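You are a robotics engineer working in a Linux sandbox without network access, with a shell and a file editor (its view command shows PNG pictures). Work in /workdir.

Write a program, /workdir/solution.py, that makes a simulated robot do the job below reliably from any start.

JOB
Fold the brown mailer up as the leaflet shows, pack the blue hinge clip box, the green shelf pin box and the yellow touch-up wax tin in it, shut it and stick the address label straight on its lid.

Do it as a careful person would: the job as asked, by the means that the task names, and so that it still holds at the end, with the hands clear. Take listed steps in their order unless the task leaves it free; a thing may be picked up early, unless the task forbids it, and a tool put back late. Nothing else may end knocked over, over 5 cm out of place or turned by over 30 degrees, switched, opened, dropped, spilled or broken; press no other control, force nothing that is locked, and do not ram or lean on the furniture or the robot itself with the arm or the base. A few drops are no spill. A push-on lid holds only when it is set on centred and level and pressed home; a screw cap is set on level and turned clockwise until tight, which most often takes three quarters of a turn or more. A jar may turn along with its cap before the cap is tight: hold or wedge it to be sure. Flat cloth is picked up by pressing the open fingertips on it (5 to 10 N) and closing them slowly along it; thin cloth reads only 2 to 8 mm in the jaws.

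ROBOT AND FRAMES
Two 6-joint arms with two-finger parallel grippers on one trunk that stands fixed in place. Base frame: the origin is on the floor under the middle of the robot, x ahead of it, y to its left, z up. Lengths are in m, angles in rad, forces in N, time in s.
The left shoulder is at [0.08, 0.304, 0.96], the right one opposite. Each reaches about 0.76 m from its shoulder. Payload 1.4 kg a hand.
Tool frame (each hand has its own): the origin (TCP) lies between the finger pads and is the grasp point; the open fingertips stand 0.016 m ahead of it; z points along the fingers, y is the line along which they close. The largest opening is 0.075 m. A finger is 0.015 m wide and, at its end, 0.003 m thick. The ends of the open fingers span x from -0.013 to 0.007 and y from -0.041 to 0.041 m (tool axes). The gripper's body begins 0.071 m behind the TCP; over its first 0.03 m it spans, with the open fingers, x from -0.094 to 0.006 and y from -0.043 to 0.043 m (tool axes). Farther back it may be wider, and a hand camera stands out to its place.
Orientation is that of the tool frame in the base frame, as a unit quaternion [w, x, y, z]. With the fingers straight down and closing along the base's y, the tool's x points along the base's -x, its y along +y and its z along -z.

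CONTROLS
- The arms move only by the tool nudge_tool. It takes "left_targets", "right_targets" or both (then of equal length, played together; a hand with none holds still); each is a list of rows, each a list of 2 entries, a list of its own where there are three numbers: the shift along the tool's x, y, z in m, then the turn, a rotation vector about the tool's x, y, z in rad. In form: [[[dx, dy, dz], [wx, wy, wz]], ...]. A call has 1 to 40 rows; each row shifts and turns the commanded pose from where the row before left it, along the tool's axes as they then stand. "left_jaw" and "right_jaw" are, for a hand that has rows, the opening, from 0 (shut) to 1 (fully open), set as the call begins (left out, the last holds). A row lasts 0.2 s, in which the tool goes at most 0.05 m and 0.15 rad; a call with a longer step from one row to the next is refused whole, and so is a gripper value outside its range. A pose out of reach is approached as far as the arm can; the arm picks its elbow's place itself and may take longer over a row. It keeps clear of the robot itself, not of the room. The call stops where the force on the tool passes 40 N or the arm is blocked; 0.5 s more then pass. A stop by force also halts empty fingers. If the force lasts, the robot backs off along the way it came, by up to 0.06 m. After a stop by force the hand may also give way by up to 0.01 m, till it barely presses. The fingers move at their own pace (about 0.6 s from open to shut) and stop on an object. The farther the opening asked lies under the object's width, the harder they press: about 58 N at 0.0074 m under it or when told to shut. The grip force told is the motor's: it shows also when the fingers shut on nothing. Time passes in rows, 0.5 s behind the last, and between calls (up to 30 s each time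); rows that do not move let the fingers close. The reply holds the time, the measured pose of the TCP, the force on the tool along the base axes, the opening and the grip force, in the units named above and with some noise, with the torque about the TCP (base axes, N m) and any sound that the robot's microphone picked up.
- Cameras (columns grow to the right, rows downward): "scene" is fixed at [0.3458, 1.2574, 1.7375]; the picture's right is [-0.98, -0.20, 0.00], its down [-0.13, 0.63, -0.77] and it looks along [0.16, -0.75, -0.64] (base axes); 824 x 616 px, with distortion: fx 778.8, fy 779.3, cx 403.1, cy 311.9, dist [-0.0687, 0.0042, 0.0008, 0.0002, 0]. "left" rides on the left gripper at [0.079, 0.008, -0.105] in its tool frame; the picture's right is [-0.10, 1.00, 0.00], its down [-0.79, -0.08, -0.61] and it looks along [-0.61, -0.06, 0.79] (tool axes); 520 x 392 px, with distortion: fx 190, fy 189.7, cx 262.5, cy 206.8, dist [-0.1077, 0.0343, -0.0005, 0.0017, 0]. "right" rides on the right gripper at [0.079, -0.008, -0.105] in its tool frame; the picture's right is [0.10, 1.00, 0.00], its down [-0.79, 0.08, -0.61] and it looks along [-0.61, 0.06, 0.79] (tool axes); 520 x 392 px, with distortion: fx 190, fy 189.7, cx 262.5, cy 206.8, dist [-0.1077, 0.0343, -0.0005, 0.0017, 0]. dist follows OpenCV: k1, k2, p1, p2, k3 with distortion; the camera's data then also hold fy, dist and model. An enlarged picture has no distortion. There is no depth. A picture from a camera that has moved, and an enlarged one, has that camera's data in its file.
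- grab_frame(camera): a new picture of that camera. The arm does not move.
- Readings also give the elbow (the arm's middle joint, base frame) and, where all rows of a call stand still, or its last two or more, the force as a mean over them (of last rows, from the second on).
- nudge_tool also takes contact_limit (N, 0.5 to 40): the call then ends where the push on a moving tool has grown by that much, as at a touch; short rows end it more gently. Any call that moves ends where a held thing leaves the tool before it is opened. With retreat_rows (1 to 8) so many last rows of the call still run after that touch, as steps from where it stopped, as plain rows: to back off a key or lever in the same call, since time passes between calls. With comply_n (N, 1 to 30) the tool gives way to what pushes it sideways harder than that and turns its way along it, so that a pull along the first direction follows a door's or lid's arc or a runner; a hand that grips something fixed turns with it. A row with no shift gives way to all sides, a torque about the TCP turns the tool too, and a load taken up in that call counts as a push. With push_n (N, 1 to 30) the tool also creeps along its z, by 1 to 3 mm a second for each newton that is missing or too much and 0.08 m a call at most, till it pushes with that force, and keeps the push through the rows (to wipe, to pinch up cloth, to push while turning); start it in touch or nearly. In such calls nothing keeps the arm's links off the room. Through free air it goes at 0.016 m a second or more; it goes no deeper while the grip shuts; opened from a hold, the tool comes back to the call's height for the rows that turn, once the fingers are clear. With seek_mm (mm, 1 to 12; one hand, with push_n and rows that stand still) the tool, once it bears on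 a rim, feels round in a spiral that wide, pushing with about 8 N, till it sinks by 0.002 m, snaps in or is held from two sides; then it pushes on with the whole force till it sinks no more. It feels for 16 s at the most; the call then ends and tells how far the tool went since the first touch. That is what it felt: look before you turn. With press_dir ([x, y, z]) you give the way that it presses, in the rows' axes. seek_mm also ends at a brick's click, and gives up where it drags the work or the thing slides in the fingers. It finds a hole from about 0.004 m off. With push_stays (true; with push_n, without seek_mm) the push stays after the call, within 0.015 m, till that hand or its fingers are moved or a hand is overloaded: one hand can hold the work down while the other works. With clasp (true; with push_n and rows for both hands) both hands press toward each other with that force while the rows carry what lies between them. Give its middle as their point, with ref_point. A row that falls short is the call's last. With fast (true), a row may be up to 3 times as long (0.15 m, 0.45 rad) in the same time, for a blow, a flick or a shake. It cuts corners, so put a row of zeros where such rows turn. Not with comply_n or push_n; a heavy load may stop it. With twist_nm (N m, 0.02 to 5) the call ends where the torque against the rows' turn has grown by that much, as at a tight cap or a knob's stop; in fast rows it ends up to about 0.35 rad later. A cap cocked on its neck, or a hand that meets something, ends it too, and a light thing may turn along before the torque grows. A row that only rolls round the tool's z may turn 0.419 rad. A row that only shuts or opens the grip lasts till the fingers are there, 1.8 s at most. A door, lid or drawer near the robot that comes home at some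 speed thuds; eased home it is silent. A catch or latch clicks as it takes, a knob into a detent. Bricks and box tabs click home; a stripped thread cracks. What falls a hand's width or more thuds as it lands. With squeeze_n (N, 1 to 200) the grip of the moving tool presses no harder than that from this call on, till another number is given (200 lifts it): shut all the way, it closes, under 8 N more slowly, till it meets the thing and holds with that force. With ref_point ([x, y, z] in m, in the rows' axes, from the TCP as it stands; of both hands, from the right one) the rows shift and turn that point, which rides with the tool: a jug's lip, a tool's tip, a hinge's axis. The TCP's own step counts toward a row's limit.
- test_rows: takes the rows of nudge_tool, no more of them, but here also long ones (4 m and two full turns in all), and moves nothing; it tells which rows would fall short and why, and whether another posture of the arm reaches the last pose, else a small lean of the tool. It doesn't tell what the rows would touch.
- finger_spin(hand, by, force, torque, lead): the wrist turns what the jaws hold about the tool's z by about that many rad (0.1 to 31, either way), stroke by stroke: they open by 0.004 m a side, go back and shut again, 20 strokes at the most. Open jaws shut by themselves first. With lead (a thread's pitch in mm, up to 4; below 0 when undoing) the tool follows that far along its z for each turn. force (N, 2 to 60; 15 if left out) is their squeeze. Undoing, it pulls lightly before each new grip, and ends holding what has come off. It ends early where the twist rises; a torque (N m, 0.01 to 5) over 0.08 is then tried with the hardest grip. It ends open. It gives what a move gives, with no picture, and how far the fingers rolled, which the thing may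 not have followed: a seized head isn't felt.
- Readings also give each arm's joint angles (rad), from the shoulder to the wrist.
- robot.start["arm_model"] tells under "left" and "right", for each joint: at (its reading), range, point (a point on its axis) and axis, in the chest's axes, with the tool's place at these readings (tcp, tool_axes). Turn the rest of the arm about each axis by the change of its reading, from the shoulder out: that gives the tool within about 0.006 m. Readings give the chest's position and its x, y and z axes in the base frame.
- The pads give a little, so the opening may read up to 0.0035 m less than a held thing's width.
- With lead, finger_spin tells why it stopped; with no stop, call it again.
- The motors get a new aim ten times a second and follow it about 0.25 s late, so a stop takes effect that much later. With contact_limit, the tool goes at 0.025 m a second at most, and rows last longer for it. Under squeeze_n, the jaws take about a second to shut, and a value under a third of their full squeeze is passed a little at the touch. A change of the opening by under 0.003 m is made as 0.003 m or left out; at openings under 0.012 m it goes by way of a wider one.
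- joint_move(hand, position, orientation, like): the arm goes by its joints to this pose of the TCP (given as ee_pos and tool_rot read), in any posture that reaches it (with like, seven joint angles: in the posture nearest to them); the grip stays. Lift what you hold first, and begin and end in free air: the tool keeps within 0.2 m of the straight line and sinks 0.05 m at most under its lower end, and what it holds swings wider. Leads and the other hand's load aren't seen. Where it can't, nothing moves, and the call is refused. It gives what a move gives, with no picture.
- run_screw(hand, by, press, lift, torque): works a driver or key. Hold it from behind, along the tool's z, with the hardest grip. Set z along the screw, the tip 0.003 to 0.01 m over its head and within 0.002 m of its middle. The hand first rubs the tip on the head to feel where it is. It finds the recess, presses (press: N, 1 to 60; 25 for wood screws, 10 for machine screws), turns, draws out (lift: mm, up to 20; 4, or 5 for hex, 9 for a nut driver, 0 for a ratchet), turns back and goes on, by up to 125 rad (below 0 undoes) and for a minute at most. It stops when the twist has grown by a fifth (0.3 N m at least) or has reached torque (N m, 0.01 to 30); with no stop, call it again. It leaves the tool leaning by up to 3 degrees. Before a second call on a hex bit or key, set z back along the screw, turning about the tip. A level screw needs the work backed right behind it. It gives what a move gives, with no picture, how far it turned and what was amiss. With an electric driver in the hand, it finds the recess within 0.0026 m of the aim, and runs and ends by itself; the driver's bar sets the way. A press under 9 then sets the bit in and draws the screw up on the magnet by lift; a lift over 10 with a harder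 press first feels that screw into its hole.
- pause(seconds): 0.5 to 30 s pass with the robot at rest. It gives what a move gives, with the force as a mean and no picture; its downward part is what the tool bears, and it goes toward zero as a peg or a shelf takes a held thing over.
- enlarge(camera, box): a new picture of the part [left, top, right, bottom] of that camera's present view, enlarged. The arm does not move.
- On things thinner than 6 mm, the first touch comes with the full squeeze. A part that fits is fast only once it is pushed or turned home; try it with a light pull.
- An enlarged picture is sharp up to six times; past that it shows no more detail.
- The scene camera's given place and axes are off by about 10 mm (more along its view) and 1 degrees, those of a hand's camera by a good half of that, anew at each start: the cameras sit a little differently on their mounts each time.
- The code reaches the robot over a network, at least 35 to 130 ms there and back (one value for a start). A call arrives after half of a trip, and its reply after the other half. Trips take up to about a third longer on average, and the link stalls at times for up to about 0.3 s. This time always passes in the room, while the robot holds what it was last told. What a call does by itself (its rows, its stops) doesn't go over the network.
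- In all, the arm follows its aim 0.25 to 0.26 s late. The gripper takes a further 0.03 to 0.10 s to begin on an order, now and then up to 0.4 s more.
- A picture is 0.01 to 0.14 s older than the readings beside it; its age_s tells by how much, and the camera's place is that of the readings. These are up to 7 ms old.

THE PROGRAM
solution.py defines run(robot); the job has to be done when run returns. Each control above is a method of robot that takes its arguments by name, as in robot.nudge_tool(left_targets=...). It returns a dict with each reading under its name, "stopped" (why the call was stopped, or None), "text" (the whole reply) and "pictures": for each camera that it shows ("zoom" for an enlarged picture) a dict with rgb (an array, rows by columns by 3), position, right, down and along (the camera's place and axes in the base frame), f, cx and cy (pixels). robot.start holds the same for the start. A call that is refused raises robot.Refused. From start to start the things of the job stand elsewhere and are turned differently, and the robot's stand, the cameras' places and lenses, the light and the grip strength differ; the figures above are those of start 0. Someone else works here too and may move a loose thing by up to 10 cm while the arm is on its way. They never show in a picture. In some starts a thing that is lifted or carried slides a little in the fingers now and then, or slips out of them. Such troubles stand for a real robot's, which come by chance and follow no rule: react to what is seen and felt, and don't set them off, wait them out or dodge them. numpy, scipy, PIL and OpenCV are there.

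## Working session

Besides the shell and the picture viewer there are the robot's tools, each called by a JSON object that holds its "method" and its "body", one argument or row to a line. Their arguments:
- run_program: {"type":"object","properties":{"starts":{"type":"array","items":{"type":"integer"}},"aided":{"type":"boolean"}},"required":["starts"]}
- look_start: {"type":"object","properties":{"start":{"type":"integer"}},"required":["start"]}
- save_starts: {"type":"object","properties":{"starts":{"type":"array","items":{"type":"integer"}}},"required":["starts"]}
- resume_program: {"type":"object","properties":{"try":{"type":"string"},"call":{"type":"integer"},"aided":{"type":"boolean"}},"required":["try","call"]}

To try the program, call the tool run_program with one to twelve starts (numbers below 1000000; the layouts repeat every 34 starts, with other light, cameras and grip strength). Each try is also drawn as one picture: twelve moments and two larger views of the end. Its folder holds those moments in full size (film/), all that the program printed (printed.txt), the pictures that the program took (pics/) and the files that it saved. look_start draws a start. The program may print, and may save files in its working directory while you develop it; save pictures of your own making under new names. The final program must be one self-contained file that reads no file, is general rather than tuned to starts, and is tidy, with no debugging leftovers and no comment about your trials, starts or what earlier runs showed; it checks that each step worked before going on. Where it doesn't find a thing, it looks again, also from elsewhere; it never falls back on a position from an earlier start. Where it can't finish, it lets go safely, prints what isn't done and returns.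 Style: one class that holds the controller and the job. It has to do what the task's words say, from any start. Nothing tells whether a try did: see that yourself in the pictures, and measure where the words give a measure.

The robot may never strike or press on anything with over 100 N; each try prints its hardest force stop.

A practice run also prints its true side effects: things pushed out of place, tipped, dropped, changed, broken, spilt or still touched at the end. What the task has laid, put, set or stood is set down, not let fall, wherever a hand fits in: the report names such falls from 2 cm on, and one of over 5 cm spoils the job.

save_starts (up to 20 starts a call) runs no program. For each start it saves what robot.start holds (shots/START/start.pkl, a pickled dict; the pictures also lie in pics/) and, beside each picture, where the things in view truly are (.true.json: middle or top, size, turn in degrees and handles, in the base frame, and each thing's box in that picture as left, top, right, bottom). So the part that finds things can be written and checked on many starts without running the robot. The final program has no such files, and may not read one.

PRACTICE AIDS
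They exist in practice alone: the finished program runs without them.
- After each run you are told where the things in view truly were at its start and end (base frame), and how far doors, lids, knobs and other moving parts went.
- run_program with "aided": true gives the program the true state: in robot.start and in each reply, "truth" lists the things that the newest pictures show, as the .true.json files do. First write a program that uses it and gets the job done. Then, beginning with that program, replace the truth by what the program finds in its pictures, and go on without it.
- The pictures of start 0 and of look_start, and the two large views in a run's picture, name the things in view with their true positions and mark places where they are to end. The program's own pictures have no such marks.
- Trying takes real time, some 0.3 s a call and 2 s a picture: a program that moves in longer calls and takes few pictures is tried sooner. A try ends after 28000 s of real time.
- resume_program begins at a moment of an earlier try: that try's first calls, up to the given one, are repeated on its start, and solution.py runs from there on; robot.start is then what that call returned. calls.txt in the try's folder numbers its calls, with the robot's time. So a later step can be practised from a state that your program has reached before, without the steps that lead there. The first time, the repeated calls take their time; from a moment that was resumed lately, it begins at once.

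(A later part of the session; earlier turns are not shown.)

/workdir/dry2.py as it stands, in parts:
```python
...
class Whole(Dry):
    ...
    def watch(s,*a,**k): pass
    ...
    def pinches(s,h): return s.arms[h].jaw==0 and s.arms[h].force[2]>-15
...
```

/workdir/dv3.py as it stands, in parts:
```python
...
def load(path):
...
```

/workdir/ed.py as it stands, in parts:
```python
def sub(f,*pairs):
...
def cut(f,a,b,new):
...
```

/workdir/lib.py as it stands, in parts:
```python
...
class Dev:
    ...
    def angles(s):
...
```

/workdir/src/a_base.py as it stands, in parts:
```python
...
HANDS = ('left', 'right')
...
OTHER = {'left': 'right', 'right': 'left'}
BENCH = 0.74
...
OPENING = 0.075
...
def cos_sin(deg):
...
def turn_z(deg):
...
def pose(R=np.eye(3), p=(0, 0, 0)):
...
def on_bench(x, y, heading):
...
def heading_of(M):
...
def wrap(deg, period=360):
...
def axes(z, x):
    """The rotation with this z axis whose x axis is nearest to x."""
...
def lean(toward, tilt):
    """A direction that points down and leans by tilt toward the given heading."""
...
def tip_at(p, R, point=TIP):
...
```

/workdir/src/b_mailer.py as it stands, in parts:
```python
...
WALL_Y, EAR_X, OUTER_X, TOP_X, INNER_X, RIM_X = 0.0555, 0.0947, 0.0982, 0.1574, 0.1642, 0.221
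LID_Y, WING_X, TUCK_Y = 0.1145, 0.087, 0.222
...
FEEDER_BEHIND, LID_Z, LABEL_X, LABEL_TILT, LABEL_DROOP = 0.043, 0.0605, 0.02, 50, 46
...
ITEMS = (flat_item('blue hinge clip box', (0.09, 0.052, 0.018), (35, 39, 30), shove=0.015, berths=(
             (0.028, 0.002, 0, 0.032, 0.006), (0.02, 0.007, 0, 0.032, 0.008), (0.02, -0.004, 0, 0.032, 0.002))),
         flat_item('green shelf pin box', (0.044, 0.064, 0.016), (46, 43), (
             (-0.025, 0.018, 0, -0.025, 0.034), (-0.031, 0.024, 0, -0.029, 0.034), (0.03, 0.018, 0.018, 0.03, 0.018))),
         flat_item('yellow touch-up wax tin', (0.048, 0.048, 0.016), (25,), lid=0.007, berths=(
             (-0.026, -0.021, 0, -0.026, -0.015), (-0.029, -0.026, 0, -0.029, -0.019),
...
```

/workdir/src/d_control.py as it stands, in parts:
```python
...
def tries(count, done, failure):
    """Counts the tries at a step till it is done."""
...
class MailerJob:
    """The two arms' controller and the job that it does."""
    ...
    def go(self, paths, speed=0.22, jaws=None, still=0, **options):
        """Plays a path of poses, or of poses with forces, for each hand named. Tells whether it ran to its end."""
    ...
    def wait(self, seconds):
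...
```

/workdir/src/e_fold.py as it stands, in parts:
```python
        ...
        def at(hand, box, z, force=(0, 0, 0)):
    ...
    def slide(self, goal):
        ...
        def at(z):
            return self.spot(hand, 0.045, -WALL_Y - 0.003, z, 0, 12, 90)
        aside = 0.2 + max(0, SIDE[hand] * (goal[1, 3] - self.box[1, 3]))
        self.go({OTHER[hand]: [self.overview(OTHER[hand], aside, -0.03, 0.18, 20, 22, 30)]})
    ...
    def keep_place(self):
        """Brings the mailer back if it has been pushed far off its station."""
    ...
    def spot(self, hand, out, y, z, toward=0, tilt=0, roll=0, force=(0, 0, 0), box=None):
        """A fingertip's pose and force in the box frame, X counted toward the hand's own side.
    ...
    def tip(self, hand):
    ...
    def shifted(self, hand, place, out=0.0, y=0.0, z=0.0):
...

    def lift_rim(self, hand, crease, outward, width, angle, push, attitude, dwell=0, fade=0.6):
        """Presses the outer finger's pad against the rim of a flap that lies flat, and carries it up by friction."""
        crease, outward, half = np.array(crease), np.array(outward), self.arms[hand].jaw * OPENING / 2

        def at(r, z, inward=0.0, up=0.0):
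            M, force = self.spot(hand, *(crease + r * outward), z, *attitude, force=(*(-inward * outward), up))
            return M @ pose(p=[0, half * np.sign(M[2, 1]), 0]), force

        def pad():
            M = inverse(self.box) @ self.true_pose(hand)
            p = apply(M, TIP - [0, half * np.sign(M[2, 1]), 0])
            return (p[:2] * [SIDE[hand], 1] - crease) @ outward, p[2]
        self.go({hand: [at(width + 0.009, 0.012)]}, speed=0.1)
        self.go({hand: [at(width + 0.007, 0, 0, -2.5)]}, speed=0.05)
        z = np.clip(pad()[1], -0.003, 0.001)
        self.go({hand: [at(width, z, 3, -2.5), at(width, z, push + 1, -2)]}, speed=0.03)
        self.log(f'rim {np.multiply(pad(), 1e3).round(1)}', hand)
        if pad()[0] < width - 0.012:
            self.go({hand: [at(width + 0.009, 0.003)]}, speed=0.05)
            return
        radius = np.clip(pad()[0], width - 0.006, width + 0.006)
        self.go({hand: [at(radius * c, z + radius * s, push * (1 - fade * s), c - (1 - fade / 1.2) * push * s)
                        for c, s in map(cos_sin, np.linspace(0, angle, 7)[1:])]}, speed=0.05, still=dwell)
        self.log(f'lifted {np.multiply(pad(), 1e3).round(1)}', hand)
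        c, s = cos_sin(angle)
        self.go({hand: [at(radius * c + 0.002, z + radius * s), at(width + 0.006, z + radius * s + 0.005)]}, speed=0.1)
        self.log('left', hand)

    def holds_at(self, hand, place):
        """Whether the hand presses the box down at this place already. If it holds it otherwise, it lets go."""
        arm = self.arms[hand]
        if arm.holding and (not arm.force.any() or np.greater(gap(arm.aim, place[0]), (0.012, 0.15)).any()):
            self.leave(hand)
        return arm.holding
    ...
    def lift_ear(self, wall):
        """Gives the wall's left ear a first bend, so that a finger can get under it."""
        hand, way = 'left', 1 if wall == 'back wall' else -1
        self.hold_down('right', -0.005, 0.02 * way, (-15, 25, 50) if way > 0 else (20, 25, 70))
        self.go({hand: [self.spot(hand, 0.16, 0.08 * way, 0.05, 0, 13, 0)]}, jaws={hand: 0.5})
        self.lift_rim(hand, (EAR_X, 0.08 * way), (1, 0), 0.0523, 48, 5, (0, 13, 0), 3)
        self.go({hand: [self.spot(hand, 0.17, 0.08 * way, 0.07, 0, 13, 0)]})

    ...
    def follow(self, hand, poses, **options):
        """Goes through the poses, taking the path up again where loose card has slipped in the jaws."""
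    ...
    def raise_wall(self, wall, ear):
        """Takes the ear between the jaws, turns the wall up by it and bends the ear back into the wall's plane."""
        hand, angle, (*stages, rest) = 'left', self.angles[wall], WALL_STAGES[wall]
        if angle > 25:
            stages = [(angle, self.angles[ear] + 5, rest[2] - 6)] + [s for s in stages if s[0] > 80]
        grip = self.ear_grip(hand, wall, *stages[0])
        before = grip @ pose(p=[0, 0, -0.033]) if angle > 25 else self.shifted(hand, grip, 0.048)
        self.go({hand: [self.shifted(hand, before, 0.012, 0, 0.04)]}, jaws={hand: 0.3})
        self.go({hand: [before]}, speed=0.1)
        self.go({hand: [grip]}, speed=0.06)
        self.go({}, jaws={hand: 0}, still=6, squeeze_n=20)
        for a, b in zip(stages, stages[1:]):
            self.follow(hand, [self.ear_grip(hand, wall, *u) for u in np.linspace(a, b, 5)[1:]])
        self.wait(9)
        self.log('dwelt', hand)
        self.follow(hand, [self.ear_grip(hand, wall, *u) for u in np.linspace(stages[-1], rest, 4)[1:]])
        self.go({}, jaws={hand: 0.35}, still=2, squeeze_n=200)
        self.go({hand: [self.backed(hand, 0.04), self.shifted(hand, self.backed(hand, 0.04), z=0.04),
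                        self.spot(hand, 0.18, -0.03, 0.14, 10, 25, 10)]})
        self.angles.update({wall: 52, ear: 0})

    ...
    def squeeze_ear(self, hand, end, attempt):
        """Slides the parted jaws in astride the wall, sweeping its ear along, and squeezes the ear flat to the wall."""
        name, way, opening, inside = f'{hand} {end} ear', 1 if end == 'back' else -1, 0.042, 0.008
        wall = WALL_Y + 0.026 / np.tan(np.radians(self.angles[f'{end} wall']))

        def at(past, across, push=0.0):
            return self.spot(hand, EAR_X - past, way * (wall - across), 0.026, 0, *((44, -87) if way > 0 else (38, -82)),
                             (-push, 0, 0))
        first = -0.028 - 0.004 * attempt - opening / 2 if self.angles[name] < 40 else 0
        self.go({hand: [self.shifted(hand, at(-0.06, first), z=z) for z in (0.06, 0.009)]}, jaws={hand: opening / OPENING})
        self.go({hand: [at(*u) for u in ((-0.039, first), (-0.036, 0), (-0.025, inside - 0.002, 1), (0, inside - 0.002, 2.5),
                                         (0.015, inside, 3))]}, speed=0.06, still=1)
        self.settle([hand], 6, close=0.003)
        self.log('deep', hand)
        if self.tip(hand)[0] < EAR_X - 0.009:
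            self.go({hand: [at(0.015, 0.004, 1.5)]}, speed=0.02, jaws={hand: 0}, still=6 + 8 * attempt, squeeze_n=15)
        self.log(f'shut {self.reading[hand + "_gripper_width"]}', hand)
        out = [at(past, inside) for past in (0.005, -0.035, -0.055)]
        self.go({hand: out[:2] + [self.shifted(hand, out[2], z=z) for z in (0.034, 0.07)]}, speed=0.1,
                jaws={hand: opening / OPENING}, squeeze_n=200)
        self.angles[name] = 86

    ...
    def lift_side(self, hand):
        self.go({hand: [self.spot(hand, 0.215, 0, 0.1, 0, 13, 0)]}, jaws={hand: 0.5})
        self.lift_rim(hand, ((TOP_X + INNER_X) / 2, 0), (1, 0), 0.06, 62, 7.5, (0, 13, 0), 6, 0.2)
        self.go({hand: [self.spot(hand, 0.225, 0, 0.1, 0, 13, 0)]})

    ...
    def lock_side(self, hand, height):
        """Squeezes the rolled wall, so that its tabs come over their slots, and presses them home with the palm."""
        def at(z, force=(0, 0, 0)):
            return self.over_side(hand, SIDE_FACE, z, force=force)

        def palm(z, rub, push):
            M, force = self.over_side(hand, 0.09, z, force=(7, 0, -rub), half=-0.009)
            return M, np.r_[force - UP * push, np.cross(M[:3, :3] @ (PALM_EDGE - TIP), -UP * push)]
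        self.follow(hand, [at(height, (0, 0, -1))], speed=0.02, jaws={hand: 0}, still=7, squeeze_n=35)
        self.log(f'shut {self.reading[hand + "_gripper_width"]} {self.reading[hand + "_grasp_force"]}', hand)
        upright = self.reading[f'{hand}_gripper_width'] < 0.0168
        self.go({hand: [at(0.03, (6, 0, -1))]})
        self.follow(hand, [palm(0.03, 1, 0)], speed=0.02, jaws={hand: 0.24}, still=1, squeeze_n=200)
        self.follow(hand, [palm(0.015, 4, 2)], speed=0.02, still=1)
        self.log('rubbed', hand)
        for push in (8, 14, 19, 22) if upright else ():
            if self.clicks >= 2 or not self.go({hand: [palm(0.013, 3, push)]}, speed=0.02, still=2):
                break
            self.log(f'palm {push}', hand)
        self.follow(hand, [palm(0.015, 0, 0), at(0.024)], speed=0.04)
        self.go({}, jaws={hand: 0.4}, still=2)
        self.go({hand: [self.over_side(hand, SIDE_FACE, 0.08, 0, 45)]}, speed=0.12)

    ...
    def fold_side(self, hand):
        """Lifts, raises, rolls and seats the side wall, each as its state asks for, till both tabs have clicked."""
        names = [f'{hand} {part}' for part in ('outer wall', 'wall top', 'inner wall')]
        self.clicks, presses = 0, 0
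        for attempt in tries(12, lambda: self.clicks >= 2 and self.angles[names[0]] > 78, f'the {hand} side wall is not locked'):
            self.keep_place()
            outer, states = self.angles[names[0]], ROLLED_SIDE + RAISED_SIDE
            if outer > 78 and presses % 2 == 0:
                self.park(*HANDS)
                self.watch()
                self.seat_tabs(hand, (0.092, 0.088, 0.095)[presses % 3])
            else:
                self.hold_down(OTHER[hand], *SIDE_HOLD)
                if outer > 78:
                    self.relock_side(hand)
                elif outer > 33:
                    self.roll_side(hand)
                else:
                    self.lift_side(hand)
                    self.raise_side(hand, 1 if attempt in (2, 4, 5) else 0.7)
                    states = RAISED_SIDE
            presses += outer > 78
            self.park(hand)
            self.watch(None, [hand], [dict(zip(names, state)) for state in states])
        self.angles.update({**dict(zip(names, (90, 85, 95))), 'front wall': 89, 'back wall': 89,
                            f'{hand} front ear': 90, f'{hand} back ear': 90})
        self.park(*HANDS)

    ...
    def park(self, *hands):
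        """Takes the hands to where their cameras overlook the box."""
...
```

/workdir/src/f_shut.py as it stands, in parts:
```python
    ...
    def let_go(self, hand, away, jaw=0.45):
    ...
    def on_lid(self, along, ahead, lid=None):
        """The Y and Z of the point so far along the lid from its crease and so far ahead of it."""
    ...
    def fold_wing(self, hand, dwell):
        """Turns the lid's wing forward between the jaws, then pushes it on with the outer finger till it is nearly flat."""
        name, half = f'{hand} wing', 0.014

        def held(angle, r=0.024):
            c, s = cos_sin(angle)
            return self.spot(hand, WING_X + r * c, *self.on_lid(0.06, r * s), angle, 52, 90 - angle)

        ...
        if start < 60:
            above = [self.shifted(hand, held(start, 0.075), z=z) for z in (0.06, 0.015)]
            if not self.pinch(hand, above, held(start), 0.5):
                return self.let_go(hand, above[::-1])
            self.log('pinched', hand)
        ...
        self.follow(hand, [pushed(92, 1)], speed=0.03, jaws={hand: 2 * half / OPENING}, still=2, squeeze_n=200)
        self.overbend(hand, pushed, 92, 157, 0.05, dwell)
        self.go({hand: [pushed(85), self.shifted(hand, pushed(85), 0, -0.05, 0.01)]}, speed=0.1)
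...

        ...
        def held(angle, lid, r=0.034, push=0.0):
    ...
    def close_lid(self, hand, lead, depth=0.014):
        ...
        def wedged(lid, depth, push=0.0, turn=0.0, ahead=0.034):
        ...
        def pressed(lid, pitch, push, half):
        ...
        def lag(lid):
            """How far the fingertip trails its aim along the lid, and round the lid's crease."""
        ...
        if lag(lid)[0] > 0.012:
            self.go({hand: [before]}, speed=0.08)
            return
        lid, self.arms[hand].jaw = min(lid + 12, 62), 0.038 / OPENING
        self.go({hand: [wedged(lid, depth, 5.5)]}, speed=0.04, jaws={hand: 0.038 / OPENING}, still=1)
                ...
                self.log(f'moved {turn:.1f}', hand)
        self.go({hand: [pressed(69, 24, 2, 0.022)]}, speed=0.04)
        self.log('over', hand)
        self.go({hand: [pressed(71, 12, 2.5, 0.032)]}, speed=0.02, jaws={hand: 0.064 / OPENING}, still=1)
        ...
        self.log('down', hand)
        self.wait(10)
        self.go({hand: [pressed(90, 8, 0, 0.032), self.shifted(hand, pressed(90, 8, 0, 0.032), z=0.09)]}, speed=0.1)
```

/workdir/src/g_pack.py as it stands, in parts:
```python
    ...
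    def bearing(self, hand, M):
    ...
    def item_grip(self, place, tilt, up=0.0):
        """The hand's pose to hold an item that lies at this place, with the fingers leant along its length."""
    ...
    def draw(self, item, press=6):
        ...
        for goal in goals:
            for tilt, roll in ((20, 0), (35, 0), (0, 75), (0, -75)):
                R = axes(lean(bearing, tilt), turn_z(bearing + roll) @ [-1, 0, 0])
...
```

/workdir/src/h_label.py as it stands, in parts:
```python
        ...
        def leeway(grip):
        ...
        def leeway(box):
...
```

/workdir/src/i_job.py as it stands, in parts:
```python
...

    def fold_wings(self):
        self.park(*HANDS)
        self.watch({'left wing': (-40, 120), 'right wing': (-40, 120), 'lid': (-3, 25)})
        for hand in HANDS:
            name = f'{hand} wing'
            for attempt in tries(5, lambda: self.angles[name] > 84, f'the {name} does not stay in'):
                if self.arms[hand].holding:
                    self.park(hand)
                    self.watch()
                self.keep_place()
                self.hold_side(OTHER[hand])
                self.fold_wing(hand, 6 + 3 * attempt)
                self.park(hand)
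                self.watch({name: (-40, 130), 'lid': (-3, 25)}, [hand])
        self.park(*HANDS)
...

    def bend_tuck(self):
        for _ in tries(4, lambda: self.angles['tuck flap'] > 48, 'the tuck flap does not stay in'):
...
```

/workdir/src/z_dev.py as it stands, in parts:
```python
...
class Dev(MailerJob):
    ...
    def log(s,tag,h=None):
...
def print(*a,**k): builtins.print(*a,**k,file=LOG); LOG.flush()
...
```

```bash
cd /workdir && grep -E " rw=" runs/083_start5/log.txt | head -5 | cut -c1-150; awk '/== ears/,/== rside/' runs/083_start27/log.txt | cut -c1-150 | head -24;  awk '/== ears/,/== rside/' runs/083_start2/log.txt | cut -c1-150 | head -42
```

```text
246 track 0.57 n255 rbe:89 bw:85 | bw=88 lid=1 rbe=92 rw=15 dbox[1 14 -2]
276 dwelt 0.0024 r tip[111 -21 98] err[12 -1 -1] F[-4 0 -1] f22 bw=70 riw=15 row=77 rwt=3 rw=69 dbox[0 10 -0]
281 recog 0.54 n267 row:40 rwt:6 riw:13 | bw=73 riw=17 row=46 rw=38 dbox[1 10 -1]
368 recog 0.55 n181 row:51 rwt:48 riw:47 | fw=76 rbe=86 rfe=87 riw=67 rw=10 dbox[-6 12 -2]
== ears call 308 t=574
314 rim [59.1  0.3] r tip[202 -1 4] err[-1 -1 1] F[-8 -0 -2] f22  dbox[-11 1 1]
315 lifted [40.5 45.7] r tip[183 -0 49] err[13 -0 -7] F[-7 -0 -3] f21 riw=32 rwt=17 dbox[-11 1 1]
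316 left r tip[211 -4 59] err[2 -4 -2] F[0 0 1] f21 riw=12 rwt=3 dbox[-11 1 1]
319 around r tip[181 -22 32] err[2 -2 -2] F[-0 0 0] f20 riw=14 row=3 rwt=6 dbox[-11 1 1]
320 shut 0.0133 r tip[185 -22 37] err[1 -2 -2] F[0 -0 1] f21 riw=21 row=9 rwt=10 dbox[-11 1 1]
322 dwelt 0.0026 r tip[101 -20 101] err[2 -0 2] F[-2 -1 2] f21 rfe=89 riw=5 row=86 rwt=1 dbox[-11 1 1]
327 recog 0.68 n210 row:50 rwt:4 riw:7 | rfe=86 riw=11 row=48 rwt=3 dbox[-12 2 1]
329 over r tip[115 7 63] err[-3 0 4] F[-2 1 -1] f20 rfe=90 riw=13 row=90 rwt=7 dbox[-12 2 1]
331 rolled r tip[73 25 40] err[-2 -1 4] F[-2 -0 -1] f21 rbe=98 rfe=93 riw=37 rwt=89 dbox[-12 2 2]
332 shut 0.0157 26.6 r tip[90 28 38] err[-4 2 8] F[0 1 -3] f21 rbe=91 rfe=90 riw=88 rwt=79 dbox[-13 2 2]
335 rubbed r tip[88 29 23] err[-11 3 8] F[7 2 -9] f21 rbe=89 riw=93 rwt=77 dbox[-11 3 1]
336 palm 8 r tip[88 28 20] err[-11 2 7] F[8 2 -11] f20  dbox[-11 3 1]
337 palm 14 r tip[87 27 20] err[-12 1 7] F[8 2 -14] f21  dbox[-11 3 1]
338 palm 19 r tip[87 26 16] err[-12 0 3] F[8 2 -17] f25  dbox[-11 3 1]
   !! 339 stopped in row 3 (right hand): the arm was blocked (hand on something outside); the commanded pose is now the measured one
346 recog 0.70 n189 row:49 rwt:50 riw:47 | rfe=86 riw=55 row=80 rwt=47 dbox[-11 -2 2]
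348 over r tip[111 3 62] err[-7 -4 3] F[-1 1 -1] f19 row=56 dbox[-11 -2 2]
350 rolled r tip[75 17 29] err[-1 -9 -7] F[-2 1 -0] f20 rfe=90 riw=72 row=90 rwt=65 dbox[-12 -2 2]
351 shut 0.0087 34.4 r tip[95 22 27] err[0 -4 -3] F[-0 2 -2] f20 riw=111 rwt=69 dbox[-12 -2 2]
   !! 354 heard: click, click
354 rubbed r tip[95 20 18] err[-4 -6 3] F[7 3 -7] f18 fw=86 riw=100 rwt=81 dbox[-11 -2 2]
359 recog 0.68 n231 row:89 rwt:80 riw:100 | fw=88 dbox[-10 -3 2]
367 track 0.69 n613  |  dbox[-12 -1 1]
== ears call 338 t=578
344 rim [60.3  3.8] r tip[203 1 8] err[0 1 3] F[-8 -0 -2] f19  dbox[1 1 -0]
345 lifted [52.8 35.1] r tip[195 1 39] err[24 1 -20] F[-8 -1 -4] f21 riw=15 rwt=15 dbox[1 1 -0]
346 left r tip[213 3 66] err[5 3 2] F[0 -1 2] f19 riw=1 rwt=-1 dbox[1 1 -0]
349 around r tip[181 -21 34] err[2 -1 -0] F[-1 0 -1] f20  dbox[1 1 -0]
350 shut 0.0122 r tip[187 -21 37] err[3 -1 -2] F[-0 -0 0] f20  dbox[1 1 -0]
352 dwelt 0.0006 r tip[84 -27 101] err[-15 -7 2] F[1 -0 3] f20  dbox[1 1 -0]
357 recog 0.61 n242 row:-2 rwt:-2 riw:9 |  dbox[1 1 -0]
361 rim [60.4  3.3] r tip[203 0 8] err[0 0 2] F[-8 -0 -1] f20  dbox[1 1 -0]
362 lifted [52.5 34.9] r tip[195 1 39] err[24 1 -21] F[-8 -1 -2] f20 riw=16 rwt=14 dbox[1 1 -0]
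363 left r tip[211 3 66] err[3 3 3] F[1 -1 3] f20 riw=2 rwt=-1 dbox[1 1 -0]
366 around r tip[181 -23 33] err[2 -3 -2] F[-0 0 -0] f21  dbox[1 1 -0]
367 shut 0.0093 r tip[186 -20 39] err[2 0 0] F[-1 0 -0] f19  dbox[1 1 -0]
369 dwelt 0.0 r tip[84 -27 100] err[-15 -7 1] F[1 -0 3] f20  dbox[1 1 -0]
374 recog 0.62 n242 row:-3 rwt:-2 riw:10 |  dbox[2 1 -0]
378 rim [60.4  4.4] r tip[203 1 9] err[0 1 4] F[-9 0 -4] f19  dbox[2 1 -0]
379 lifted [52.3 36.7] r tip[195 1 41] err[24 2 -19] F[-8 -1 -4] f21 riw=18 rwt=14 dbox[2 1 -0]
380 left r tip[211 2 65] err[2 2 2] F[0 -0 1] f21 riw=4 rwt=-1 dbox[2 1 -0]
383 around r tip[199 -19 31] err[28 1 -12] F[-8 2 -3] f19  dbox[2 1 -0]
384 shut 0.0242 r tip[212 -19 26] err[30 1 -19] F[-6 0 1] f21 riw=10 rwt=4 dbox[-0 1 -0]
386 dwelt 0.0 r tip[80 -25 112] err[-19 -5 13] F[0 0 1] f20  dbox[-0 1 -0]
391 recog 0.59 n253 row:-2 rwt:1 riw:14 |  dbox[1 1 -0]
395 rim [55.4  4.5] r tip[198 1 9] err[-5 1 4] F[-8 0 -3] f20 riw=8 dbox[1 1 -0]
396 lifted [13.2 35.5] r tip[156 -10 41] err[-13 -10 -14] F[-2 -0 0] f22 riw=43 row=4 rwt=22 dbox[1 1 -0]
397 left r tip[208 0 62] err[-0 0 3] F[-1 0 -3] f22 riw=20 row=-0 rwt=8 dbox[1 1 -0]
400 around r tip[182 -22 34] err[2 -2 -1] F[-1 0 -1] f20  dbox[2 2 -0]
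401 shut 0.0117 r tip[185 -22 36] err[1 -2 -2] F[-0 0 0] f20 riw=25 row=5 rwt=11 dbox[2 2 -0]
403 dwelt 0.0025 r tip[105 -19 105] err[5 1 6] F[-2 -1 1] f21 rfe=89 riw=-5 row=87 rwt=2 dbox[2 2 -0]
408 recog 0.62 n210 row:51 rwt:3 riw:8 | rfe=86 riw=7 row=48 rwt=8 dbox[-1 3 -1]
410 over r tip[111 5 65] err[-7 -2 7] F[-1 0 0] f20 rfe=90 riw=9 row=90 rwt=10 dbox[-1 3 -1]
412 rolled r tip[71 26 43] err[-5 0 7] F[-2 -1 -1] f21 rfe=97 riw=37 rwt=89 dbox[-2 3 -1]
413 shut 0.0162 27.3 r tip[87 30 40] err[-7 4 10] F[1 -0 -1] f21 rfe=90 riw=86 rwt=80 dbox[-2 3 -1]
416 rubbed r tip[91 27 25] err[-8 1 10] F[8 0 -6] f20 fw=87 rbe=90 riw=109 rwt=69 dbox[-2 3 -1]
417 palm 8 r tip[90 27 25] err[-9 1 12] F[8 1 -10] f19  dbox[-2 3 -1]
418 palm 14 r tip[91 27 24] err[-8 1 11] F[8 1 -13] f21  dbox[-2 3 -1]
419 palm 19 r tip[92 26 20] err[-7 0 7] F[9 1 -16] f26  dbox[-2 3 -1]
   !! 420 stopped in row 3 (right hand): the arm was blocked (hand on something outside); the commanded pose is now the measured one
427 recog 0.68 n214 row:90 rwt:82 riw:99 | riw=106 rwt=73 dbox[-1 -1 -1]
434 track 0.68 n622  |  dbox[-0 -1 -1]
437 seat 3 r tip[93 -14 71] err[1 -2 8] F[-1 1 -4] f10 riw=102 rwt=77 dbox[-0 -1 -1]
   !! 438 heard: click, click
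438 seat 12 r tip[92 -13 72] err[0 -1 9] F[-0 1 -14] f17 riw=99 rwt=80 dbox[-0 -1 -1]
```

```bash
cd /workdir && for d in runs/08[123]_start*; do echo "$d $(awk '/== dragged/,/== sides/' $d/log.txt | grep -E ' rw=' | sed -E 's/ tip.* rw=/ rw=/; s/ dbox.*//; s/ 0\.[0-9]+ n.* rw=/ rw=/' | tr '\n' ';' | cut -c1-300)"; done; ls runs/083_start5/p2[4-9]*.png; ls runs/083_start5/film
```

```text
runs/081_start14 
runs/082_start17 
runs/082_start2 
runs/082_start21 
runs/082_start9 
runs/083_start0 
runs/083_start10 
runs/083_start12 
runs/083_start2 
runs/083_start20 
runs/083_start27 
runs/083_start33 
runs/083_start5 246 track rw=15;276 dwelt 0.0024 r rw=69;281 recog rw=38;368 recog rw=10;
runs/083_start7 
runs/083_start9 
runs/083_start5/p246_right.png
runs/083_start5/p255_right.png
runs/083_start5/p261_left.png
runs/083_start5/p262_right.png
runs/083_start5/p281_right.png
00_0s.png
01_26s.png
02_69s.png
03_91s.png
04_134s.png
05_178s.png
06_278s.png
07_357s.png
08_495s.png
09_611s.png
10_806s.png
11_871s.png
```

```bash
cd /workdir && grep -E "green|leaflet|plan" runs/083_start20/log.txt | cut -c1-150; cat t19.py | head -40; python3 - <<'E'
import json,glob
for s in range(34):
    T={}
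    for f in glob.glob(f'shots/{s}/pics/*.true.json'):
        j=json.load(open(f)); j=j if isinstance(j,list) else j.get('things',j)
        for t in j: T[t['name']]=t
    print(s,[ (n.split()[0],[round(x*1000) for x in T[n]['centre'][:2]],round(T[n]['yaw'])) for n in T if n.split()[0] in('blue','green','yellow')])
E
```

```text
37 green true [237 407 748] 133 tilt0 err [-13 -16] -1 inbox [-332 88 8] 11 
 37 leaflet 0.78 [688 412] -96   dbox[4 15 0]
 37 plan [323 74 -58] [340 30 -58] [340 30 -70] [395 30 -70] [415 40 -84] [420 200 -84] [440 0 -88]   dbox[4 15 0]
447 green true [237 407 748] 133 tilt0 err [-14 -4] 90 inbox [-404 -197 8] 40 
<run_path>.Unfinished: the green shelf pin box is out of reach
import pickle,json,glob,time
for f in ('a_base','b_mailer','c_vision','c_zplan'): exec(open(f'src/{f}.py').read())
R=pickle.load(open('leaf.pkl','rb'))
def truth(i):
    T={}
    for f in glob.glob(f'/workdir/shots/{i}/pics/*.true.json'):
        t=json.load(open(f)); t=t if isinstance(t,list) else t.get('things',t); T.update({x['name']:x for x in t})
    return T
S=lambda M:'(%.0f %.0f %.0f)'%(M[0,3]*1e3,M[1,3]*1e3,heading_of(M))
if __name__=='__main__':
  for s in range(34):
    T=truth(s); b=T['brown mailer']; l=T['address label']; L=on_bench(*R[s]); B=on_bench(*b['centre'][:2],b['yaw']); lab=pose(turn_z(l['yaw']),l['centre'])
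    t=time.time(); p=plan_places(B,lab,L); t=time.time()-t
    feeder = np.r_[outline_of(lab @ pose(p=[0, FEEDER_BEHIND, 0]), FEEDER), outline_of(lab, LABEL)]; st=outline_of(L,LEAFLET)
    d=lambda pts,r,pa: '%.0f'%(distances(pts,stages_of(r),pa).min()*1e3)
    print(s,f'{t:.1f}s',S(B),len(p.route),S(p.route[1]) if len(p.route)>2 else '','back',S(p.back) if p.back is not p.walls else '=','walls',S(p.walls),'route',d(feeder,p.route,BLANK),d(st,p.route,BLANK),'back',d(feeder,[p.back],BLANK+WALL_WORK),d(st,[p.back],BLANK),d(st,[p.back],BACK_WORK))
0 [('blue', [438, 566], -50), ('green', [557, 534], -115), ('yellow', [669, 442], 1)]
1 [('blue', [417, 512], -102), ('green', [340, 408], 164), ('yellow', [479, 364], 93)]
2 [('blue', [376, 500], -57), ('green', [312, 257], 71), ('yellow', [381, 376], -171)]
3 [('blue', [464, 300], -30), ('green', [318, 218], -6), ('yellow', [624, 415], -108)]
4 [('blue', [387, 346], -17), ('green', [557, 414], 2), ('yellow', [681, 241], 37)]
5 [('blue', [533, 279], 75), ('green', [560, 418], 2), ('yellow', [678, 250], -14)]
6 [('blue', [447, 474], -12), ('green', [649, 360], -144), ('yellow', [460, 376], 112)]
7 [('blue', [466, 436], 83), ('green', [556, 320], -125), ('yellow', [434, 551], 126)]
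8 [('blue', [500, 410], -137), ('green', [577, 298], -100), ('yellow', [675, 327], -100)]
9 [('blue', [353, 416], -25), ('green', [508, 307], -73), ('yellow', [391, 588], -90)]
10 [('blue', [416, 519], 111), ('green', [579, 287], 16), ('yellow', [539, 435], -160)]
11 [('blue', [616, 362], 111), ('green', [464, 453], -31), ('yellow', [606, 498], 168)]
12 [('blue', [485, 284], 0), ('green', [593, 292], -86), ('yellow', [307, 270], 59)]
13 [('blue', [536, 340], -139), ('green', [374, 229], -25), ('yellow', [530, 241], -60)]
14 [('blue', [427, 548], 131), ('green', [539, 379], -59), ('yellow', [693, 381], 156)]
15 [('blue', [562, 490], -32), ('green', [293, 543], -123), ('yellow', [588, 388], 146)]
16 [('blue', [360, 388], -153), ('green', [547, 272], -73), ('yellow', [502, 376], 161)]
17 [('blue', [251, 304], -79), ('green', [292, 486], 118), ('yellow', [494, 362], -60)]
18 [('blue', [531, 438], 72), ('green', [641, 383], 76), ('yellow', [679, 478], -63)]
19 [('blue', [386, 524], 51), ('green', [397, 388], 127), ('yellow', [554, 484], 42)]
20 [('blue', [392, 402], -162), ('green', [237, 407], 133), ('yellow', [532, 401], 16)]
21 [('blue', [302, 427], 74), ('green', [470, 329], -39), ('yellow', [341, 206], 45)]
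22 [('blue', [458, 461], -98), ('green', [574, 350], -172), ('yellow', [518, 571], 34)]
23 [('blue', [404, 356], -144), ('green', [494, 487], 171), ('yellow', [636, 317], 7)]
24 [('blue', [383, 284], -169), ('green', [466, 402], -51), ('yellow', [595, 241], -149)]
25 [('blue', [379, 345], -170), ('green', [616, 361], 20), ('yellow', [503, 251], -27)]
26 [('blue', [485, 461], 78), ('green', [631, 352], -111), ('yellow', [574, 478], 36)]
27 [('blue', [255, 378], -150), ('green', [409, 402], 162), ('yellow', [297, 261], -42)]
28 [('blue', [355, 276], 5), ('green', [547, 373], -63), ('yellow', [520, 214], 33)]
29 [('blue', [428, 357], -170), ('green', [651, 292], 142), ('yellow', [533, 382], 103)]
30 [('blue', [622, 304], -120), ('green', [424, 417], -22), ('yellow', [523, 319], -141)]
31 [('blue', [429, 468], 103), ('green', [543, 506], -175), ('yellow', [662, 352], 97)]
32 [('blue', [505, 387], 174), ('green', [487, 286], 15), ('yellow', [572, 260], -102)]
33 [('blue', [425, 444], -67), ('green', [371, 539], -11), ('yellow', [525, 496], 133)]
```

```bash
cd /workdir && cat > t22.py <<'E'
import pickle,glob,sys
exec(''.join(open(f).read() for f in sorted(glob.glob('/workdir/src/[a-x]_*.py'))))
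d=MailerJob.__new__(MailerJob); d.__dict__.update(pickle.load(open('runs/083_start20/ck_sides.pkl','rb')))
item=ITEMS[1]; P=d.places[item.name]
print(P[:2,3],heading_of(P),d.bearing('left',P))
for tilt in (46,35,25,12,0):
    for t in (0,180):
        pl=on_bench(*P[:2,3],heading_of(P)+t)
        print(tilt,round(wrap(heading_of(pl))),[round(d.leeway('left',d.item_grip(pl,tilt,u)),2) for u in (0,.05)])
def best(x,y,z=0.016):
    p=np.array([x,y,BENCH+z]); b=d.bearing('left',pose(p=p)); o=[]
    for tilt,roll in ((20,0),(35,0),(0,75),(0,-75),(0,0),(0,110),(0,-110),(-15,75),(-15,-75),(-25,0)):
        R=axes(lean(b,tilt),turn_z(b+roll)@[-1,0,0]); o.append(d.leeway('left',tip_at(p,R)))
    return o
for x in (.15,.18,.21,.237,.27,.3):
    for y in (.2,.3,.407,.5): print(x,y,np.round(best(x,y),2))
E
python3 t22.py
```

```text
[0.224 0.391] -48.00000000000001 29.066475181371587
46 -48 [np.float64(-0.68), np.float64(-0.68)]
46 132 [-1, -1]
35 -48 [np.float64(-0.63), np.float64(-0.49)]
35 132 [-1, -1]
25 -48 [np.float64(-0.55), np.float64(-0.23)]
25 132 [np.float64(-0.27), np.float64(-0.03)]
12 -48 [np.float64(-0.33), np.float64(0.09)]
12 132 [np.float64(-0.48), np.float64(-0.17)]
0 -48 [np.float64(-0.07), np.float64(0.35)]
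0 132 [np.float64(-0.65), np.float64(-0.38)]
0.15 0.2 [-0.54 -1.   -0.16 -0.94 -0.19 -0.36 -0.94 -0.15 -1.03  0.01]
0.15 0.3 [-1.   -1.   -0.55 -0.55 -0.16 -1.   -1.   -0.33 -0.33  0.09]
0.15 0.407 [-0.54 -1.   -0.94 -0.16 -0.21 -0.94 -0.34 -1.03 -0.15 -0.02]
0.15 0.5 [-0.54 -0.7  -0.94 -0.16 -0.42 -0.94 -0.16 -1.03 -0.15 -0.3 ]
0.18 0.2 [-0.54 -1.   -0.16 -0.82 -0.16 -0.18 -0.94 -0.13 -0.69  0.19]
0.18 0.3 [-1.   -1.   -0.26 -0.25 -0.16 -0.76 -0.76 -0.03 -0.03  0.17]
0.18 0.407 [-0.54 -1.   -0.84 -0.16 -0.16 -0.94 -0.16 -0.72 -0.13  0.2 ]
0.18 0.5 [-0.54 -0.7  -0.94 -0.16 -0.14 -0.94 -0.16 -0.98 -0.15  0.12]
0.21 0.2 [-0.54 -1.   -0.11 -0.46 -0.13  0.02 -0.86  0.07 -0.29  0.36]
0.21 0.3 [-0.54 -1.    0.04  0.04 -0.16 -0.48 -0.48  0.27  0.27  0.33]
0.21 0.407 [-0.54 -1.   -0.49 -0.12 -0.13 -0.87  0.05 -0.32  0.05  0.36]
0.21 0.5 [-0.5  -0.69 -0.72 -0.15 -0.04 -0.93 -0.02 -0.61 -0.07  0.39]
0.237 0.2 [-0.53 -1.    0.07 -0.14 -0.03  0.23 -0.58  0.33  0.05  0.55]
0.237 0.3 [-0.54 -1.    0.3   0.3  -0.09 -0.22 -0.22  0.53  0.54  0.52]
0.237 0.407 [-0.53 -1.   -0.16  0.06 -0.02 -0.6   0.25  0.02  0.31  0.55]
0.237 0.5 [-0.34 -0.52 -0.4  -0.04  0.1  -0.72  0.22 -0.27  0.13  0.38]
0.27 0.2 [-0.33 -0.54  0.37  0.25  0.19  0.24 -0.22  0.67  0.45  0.48]
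0.27 0.3 [-0.43 -1.    0.44  0.44  0.12  0.11  0.11  0.7   0.7   0.54]
0.27 0.407 [-0.31 -0.53  0.22  0.36  0.2  -0.24  0.24  0.42  0.65  0.48]
0.27 0.5 [-0.11 -0.28 -0.01  0.22  0.32 -0.38  0.21  0.14  0.45  0.31]
0.3 0.2 [-0.07 -0.27  0.64  0.59  0.43  0.22  0.11  0.67  0.67  0.41]
0.3 0.3 [-0.16 -0.39  0.56  0.56  0.37  0.24  0.24  0.71  0.71  0.46]
0.3 0.407 [-0.05 -0.26  0.57  0.66  0.43  0.09  0.22  0.66  0.66  0.4 ]
0.3 0.5 [ 0.13 -0.04  0.34  0.51  0.55 -0.06  0.19  0.51  0.54  0.23]
```

```bash
cd /workdir && cp -r src src_bak_1310 && cat > p1.py <<'E'
from ed import *
sub('e_fold',"""        before = grip @ pose(p=[0, 0, -0.033]) if angle > 25 else self.shifted(hand, grip, 0.048)
        self.go({hand: [self.shifted(hand, before, 0.012, 0, 0.04)]}, jaws={hand: 0.3})
        self.go({hand: [before]}, speed=0.1)
        self.go({hand: [grip]}, speed=0.06)
        self.go({}, jaws={hand: 0}, still=6, squeeze_n=20)
        for a, b in zip(stages, stages[1:]):
""","""        if angle > 25:
            way_in = [grip @ pose(p=[0, 0, -0.033]), grip]
        else:
            up = 0.0035 + max(0, 0.0523 * cos_sin(self.angles[ear] + 5)[1] - 0.0205)
            way_in = [self.shifted(hand, grip, out, 0, z) for out, z in ((0.048, up), (0.022, up), (0, 0.0035))]
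        above = self.shifted(hand, way_in[0], 0.012, 0, 0.04)
        self.go({hand: [above]}, jaws={hand: 0.42})
        self.go({hand: way_in[:1]}, speed=0.1)
        self.go({hand: way_in[1:]}, speed=0.06)
        self.go({}, jaws={hand: 0}, still=6, squeeze_n=20)
        self.log(f'shut {self.reading[hand + "_gripper_width"]}', hand)
        if not self.pinches(hand):
            return self.let_go(hand, [way_in[0], above])
        for a, b in zip(stages, stages[1:]):
""",
"""        def at(past, across, push=0.0):
            return self.spot(hand, EAR_X - past, way * (wall - across), 0.026, 0, *((44, -87) if way > 0 else (38, -82)),
                             (-push, 0, 0))
        first = -0.028 - 0.004 * attempt - opening / 2 if self.angles[name] < 40 else 0
        self.go({hand: [self.shifted(hand, at(-0.06, first), z=z) for z in (0.06, 0.009)]}, jaws={hand: opening / OPENING})
        self.go({hand: [at(*u) for u in ((-0.039, first), (-0.036, 0), (-0.025, inside - 0.002, 1), (0, inside - 0.002, 2.5),
                                         (0.015, inside, 3))]}, speed=0.06, still=1)
""","""        def at(past, across, push=0.0, z=0.026):
            return self.spot(hand, EAR_X - past, way * (wall - across), z, 0, *((44, -87) if way > 0 else (38, -82)),
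                             (-push, 0, 0))
        first, low = -0.028 - 0.004 * attempt - opening / 2 if self.angles[name] < 40 else 0, 0.018 + 0.004 * way
        self.go({hand: [self.shifted(hand, at(-0.06, first), z=z) for z in (0.06, 0.009)]}, jaws={hand: opening / OPENING})
        self.go({hand: [at(*u) for u in (
            (-0.043, first, 0, low), (-0.042, -opening / 2, 0, low), (-0.037, 0, 0, low + 0.003), (-0.025, inside - 0.002, 1, 0.022),
            (0, inside - 0.002, 2.5), (0.015, inside, 3))]}, speed=0.06, still=1)
""",
"""        self.go({hand: out[:2] + [self.shifted(hand, out[2], z=z) for z in (0.034, 0.07)]}, speed=0.1,
                jaws={hand: opening / OPENING}, squeeze_n=200)
""","""        self.go({hand: out[:2] + [self.shifted(hand, out[2], *u) for u in ((0.005, 0, 0.034), (0.02, -0.025 * (way + 1), 0.075))]},
                speed=0.1, jaws={hand: opening / OPENING}, squeeze_n=200)
""",
"""        self.go({hand: [at(radius * c, z + radius * s, push * (1 - fade * s), c - (1 - fade / 1.2) * push * s)
                        for c, s in map(cos_sin, np.linspace(0, angle, 7)[1:])]}, speed=0.05, still=dwell)
        self.log(f'lifted {np.multiply(pad(), 1e3).round(1)}', hand)
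        c, s = cos_sin(angle)
""","""        self.go({hand: [at(radius * c, z + radius * s, push * (1 - fade * s), c - (1 - fade / 1.2) * push * s)
                        for c, s in map(cos_sin, np.linspace(0, angle, 7)[1:])]}, speed=0.05, still=1)
        for _ in range(3):
            self.log(f'lifted {np.multiply(pad(), 1e3).round(1)}', hand)
            reached = np.degrees(np.arctan2(pad()[1] - z, pad()[0]))
            if reached > angle - 13:
                break
            (c, s), arm = cos_sin(reached), self.arms[hand]
            self.go({hand: [(arm.aim, arm.force[:3] + at(0, 0, 1.2 * s, 1.2 * c)[1])]}, still=1)
        self.wait(dwell)
        c, s = cos_sin(angle)
""",
"""angle, push, attitude, dwell=0, fade=0.6):""","""angle, push, attitude, dwell, fade=0.6):""",
"""0.0523, 48, 5, (0, 13, 0), 3)""","""0.0523, 48, 5, (0, 13, 0), 0.5)""",
"""62, 7.5, (0, 13, 0), 6, 0.2)""","""62, 7.5, (0, 13, 0), 1, 0.2)""",
"""        upright = self.reading[f'{hand}_gripper_width'] < 0.0168
        self.go({hand: [at(0.03, (6, 0, -1))]})
        self.follow(hand, [palm(0.03, 1, 0)], speed=0.02, jaws={hand: 0.24}, still=1, squeeze_n=200)
        self.follow(hand, [palm(0.015, 4, 2)], speed=0.02, still=1)
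        self.log('rubbed', hand)
        for push in (8, 14, 19, 22) if upright else ():
            if self.clicks >= 2 or not self.go({hand: [palm(0.013, 3, push)]}, speed=0.02, still=2):
                break
            self.log(f'palm {push}', hand)
        self.follow(hand, [palm(0.015, 0, 0), at(0.024)], speed=0.04)
        self.go({}, jaws={hand: 0.4}, still=2)
""","""        width = self.reading[f'{hand}_gripper_width']
        if self.pinches(hand) and self.tip(hand)[2] < 0.052:
            self.go({hand: [at(0.03, (6, 0, -1))]})
            self.follow(hand, [palm(0.03, 1, 0)], speed=0.02, jaws={hand: 0.24}, still=1, squeeze_n=200)
            self.follow(hand, [palm(0.015, 4, 2)], speed=0.02, still=1)
            self.log('rubbed', hand)
            for push in (8, 14, 19, 22) if width < 0.0168 else ():
                if self.clicks >= 2 or not self.go({hand: [palm(0.013, 3, push)]}, speed=0.02, still=2):
                    break
                self.log(f'palm {push}', hand)
            self.follow(hand, [palm(0.015, 0, 0), at(0.024)], speed=0.04)
        self.go({}, jaws={hand: max(0.4, (width + 0.012) / OPENING)}, still=2, squeeze_n=200)
""",
"tries(12, lambda: self.clicks >= 2","tries(16, lambda: self.clicks >= 2",
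"""            return self.spot(hand, 0.045, -WALL_Y - 0.003, z, 0, 12, 90)
""","""            return self.spot(hand, 0.045, -WALL_Y - 0.003, z, 0, 52 if self.angles['tuck flap'] > 30 else 12, 90)
""")
sub('f_shut',"""            c, s = cos_sin(angle)
            return self.spot(hand, WING_X + r * c, *self.on_lid(0.06, r * s), angle, 52, 90 - angle)
""","""            (c, s), toward = cos_sin(angle), max(angle, -8)
            return self.spot(hand, WING_X + r * c, *self.on_lid(0.06, r * s), toward, 52, 90 - toward)
""",
"""held(start), 0.5):
                return self.let_go(hand, above[::-1])""","""held(start), 0.5 + max(0, -start - 8) / 100):
                return self.let_go(hand, above[::-1], 0.6)""",
"pushed, 92, 157, 0.05","pushed, 92, 160, 0.05",
"""        self.go({hand: [pressed(69, 24, 2, 0.022)]}, speed=0.04)
""","""        if lag(lid)[1] > 0.017:
            self.go({hand: [wedged(40, depth, 3), wedged(22, depth, 2), wedged(22, -0.06)]}, speed=0.06)
            return False
        self.go({hand: [pressed(69, 24, 2, 0.022)]}, speed=0.04)
""",
"""            self.go({hand: [before]}, speed=0.08)
            return
""","""            self.go({hand: [before]}, speed=0.08)
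            return False
""",
"""        self.wait(10)
        self.go({hand: [pressed(90, 8, 0, 0.032), self.shifted(hand, pressed(90, 8, 0, 0.032), z=0.09)]}, speed=0.1)
""","""        self.wait(10)
        down = self.tip(hand)[2] < LID_Z + 0.003
        self.go({hand: [pressed(90, 8, 0, 0.032), self.shifted(hand, pressed(90, 8, 0, 0.032), z=0.09)]}, speed=0.1)
        return down
""")
sub('g_pack',"((20, 0), (35, 0), (0, 75), (0, -75))","((20, 0), (35, 0), (0, 75), (0, -75), (-25, 0))")
cut('i_job',"    def fold_wings(self):","    def bend_tuck(self):","""    def fold_wings(self):
        for hand in (*HANDS, 'left'):
            name = f'{hand} wing'
            self.park(*HANDS)
            self.watch({'left wing': (-45, 120), 'right wing': (-45, 120), 'lid': (-3, 25)})
            for attempt in tries(5, lambda: self.angles[name] > 86, f'the {name} does not stay in'):
                self.keep_place()
                (self.hold_side if hand == 'left' else self.hold_front)(OTHER[hand])
                self.fold_wing(hand, 7 + 3 * attempt)
                self.park(hand)
                self.watch({name: (-45, 130), 'lid': (-3, 25)}, [hand])
        self.park(*HANDS)

""")
E
python3 p1.py; cat ed.py; sed -n 1,200p dry2.py | head -60
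```

```text
def sub(f,*pairs):
    f='/workdir/src/'+f+'.py'; s=open(f).read()
    for a,b in zip(pairs[::2],pairs[1::2]):
        assert s.count(a)>=1,(f,a[:60]); s=s.replace(a,b)
    open(f,'w').write(s)
def cut(f,a,b,new):
    f='/workdir/src/'+f+'.py'; s=open(f).read(); i=s.index(a); j=s.index(b,i) if b else len(s); open(f,'w').write(s[:i]+new+s[j:])
exec(open('/workdir/dry.py').read())
import inspect,json
def forearm(m,q):
    F,J,P=forward(m,q); ax=J[3:,2]; d=P[3]-P[2]; L=np.linalg.norm(d); u=rexp(ax*np.arctan2(0.06,0.245))@(d/L); n=np.cross(u,ax)
    a=P[3]-0.245*u; o=[]
    for s in np.arange(-0.02,0.23,0.008):
        for t in np.linspace(-0.026,0.026,6):
            for e in (-0.026,0.026): o+=[a+s*u+t*n+e*ax,a+s*u+e*n+t*ax]
    return np.array(o)
def body(m,q,jaw):
    M=forward(m,q)[0]; c=cloud(M,jaw); o={'fin':np.vstack([c[k] for k in('tipP','tipM','finP','finM')])[::3]}
    o.update({k:c[k][::2] for k in('palm','motor','cam')}); o['wri']=wrist(m,q); o['fore']=forearm(m,q); return o
VERBOSE=False; LEAF=[None]; SHADOW=[]
def leaf_dist(L,P):
    p=apply(inverse(L),P); d=np.c_[np.abs(p[:,0])-0.21,(0.51*p[:,2]-p[:,1]-0.0965)*0.891,p[:,2]-0.265]
    return np.where((d<0).all(1),d.max(1),np.linalg.norm(np.maximum(d,0),axis=1)).min()
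class Whole(Dry):
    panels=True
    def __init__(s,*a,**k):
        s.W={}; s.feeder=None; s.leaf=LEAF[0]; super().__init__(*a,**k)
    def watch(s,*a,**k): pass
    def lab(s,*a): pass
    lab2=ilog=lab
    def pinches(s,h): return s.arms[h].jaw==0 and s.arms[h].force[2]>-15
    def holds(s,i): return True
    def descend(s,h,aims): s.go({h:aims}); return np.zeros(3)
    def send(s,commands,jaws,options):
        s.n+=1; st=[f for f in inspect.stack(0) if f.function not in('send','go','follow')]; tag=st[0].function+(f'<{st[1].function}' if st[0].function in('pinch','let_go','leave','park','unpress','hold_down','overbend','descend') else '')
        if VERBOSE: tag+=f':{st[0].lineno}'
        for h in jaws: s.arms[h].jaw=jaws[h]
        for h,c in commands[-1].items(): s.arms[h].sent=c
        n=max(len(r) for r in s.rec.values())
        def note(k,v,thr):
            if v<thr: s.W.setdefault(tag,{}); s.W[tag][k]=min(s.W[tag].get(k,9),v)
        for i in sorted({*range(0,n,2),n-1}):
            T,C={},{}
            for h in HANDS:
                a=s.arms[h]; m=a.model; aim,F,q,Mc=s.rec[h][i] if s.rec[h] else (a.aim,a.force,a.q,a.sent); qc=solve_joints(m,Mc,q)[0]
                T[h],C[h]=body(m,q,a.jaw),body(m,qc,a.jaw)
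                if not s.rec[h]: continue
                e=gap(forward(m,q)[0],aim); note(f'{h[0]}IK',-max(e[0],e[1]*0.1),-0.002)
                mg=np.minimum(qc-m.limits[:,0],m.limits[:,1]-qc); note(f'{h[0]}lim{mg.argmin()}',mg.min()*0.057,0.002)
                Wc=forward(m,qc)[2]
                for k,p,r in(('w3',Wc[3],0.098),('w4',Wc[4],0.104),('cam',apply(Mc,[0.087,0,-0.118]),0.06),('palm',apply(Mc,[-0.09,0,-0.08]),0.1)):
                    note(f'{h[0]}BODY{k}',np.hypot(max(p[0]-0.12,0),max(p[2]-0.836,0))-r,0.008)
                fr=panel_frames(s.angles)
                for k,P in T[h].items():
                    if k!='fin': note(f'{h[0]}{k}-bench',P[:,2].min()-BENCH,0.01)
                    SHADOW.append((tag,h,k,P[::5]))
                    if s.leaf is not None: note(f'{h[0]}{k}-leaf',leaf_dist(s.leaf,P),0.02)
                    if s.feeder is not None:
                        note(f'{h[0]}{k}-feeder',np.linalg.norm(np.maximum(np.abs(apply(inverse(s.feeder),P))-np.array(FEEDER)*[.5,.5,1],0),axis=1).min(),0.008)
                    if s.panels and k!='fin' and P[:,2].min()<BENCH+0.25:
                        B=apply(inverse(s.box),P)
                        for nme,hull in zip(NAMES,HULLS):
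                            if abs(fr[nme][2,2])<0.9999 or fr[nme][2,3]>0.002: note(f'{h[0]}{k}-{SH(nme)}',panel_dist(B,fr[nme],hull),0.004)
            for S,lab,thr in((T,'',0.025),(C,'cmd:',0.018)):
                trees={k:cKDTree(P) for k,P in S['left'].items()}
                for k,t in trees.items():
                    for k2,P in S['right'].items(): note(f'{lab}L{k}/R{k2}',t.query(P,distance_upper_bound=0.03)[0].min(),thr)
```

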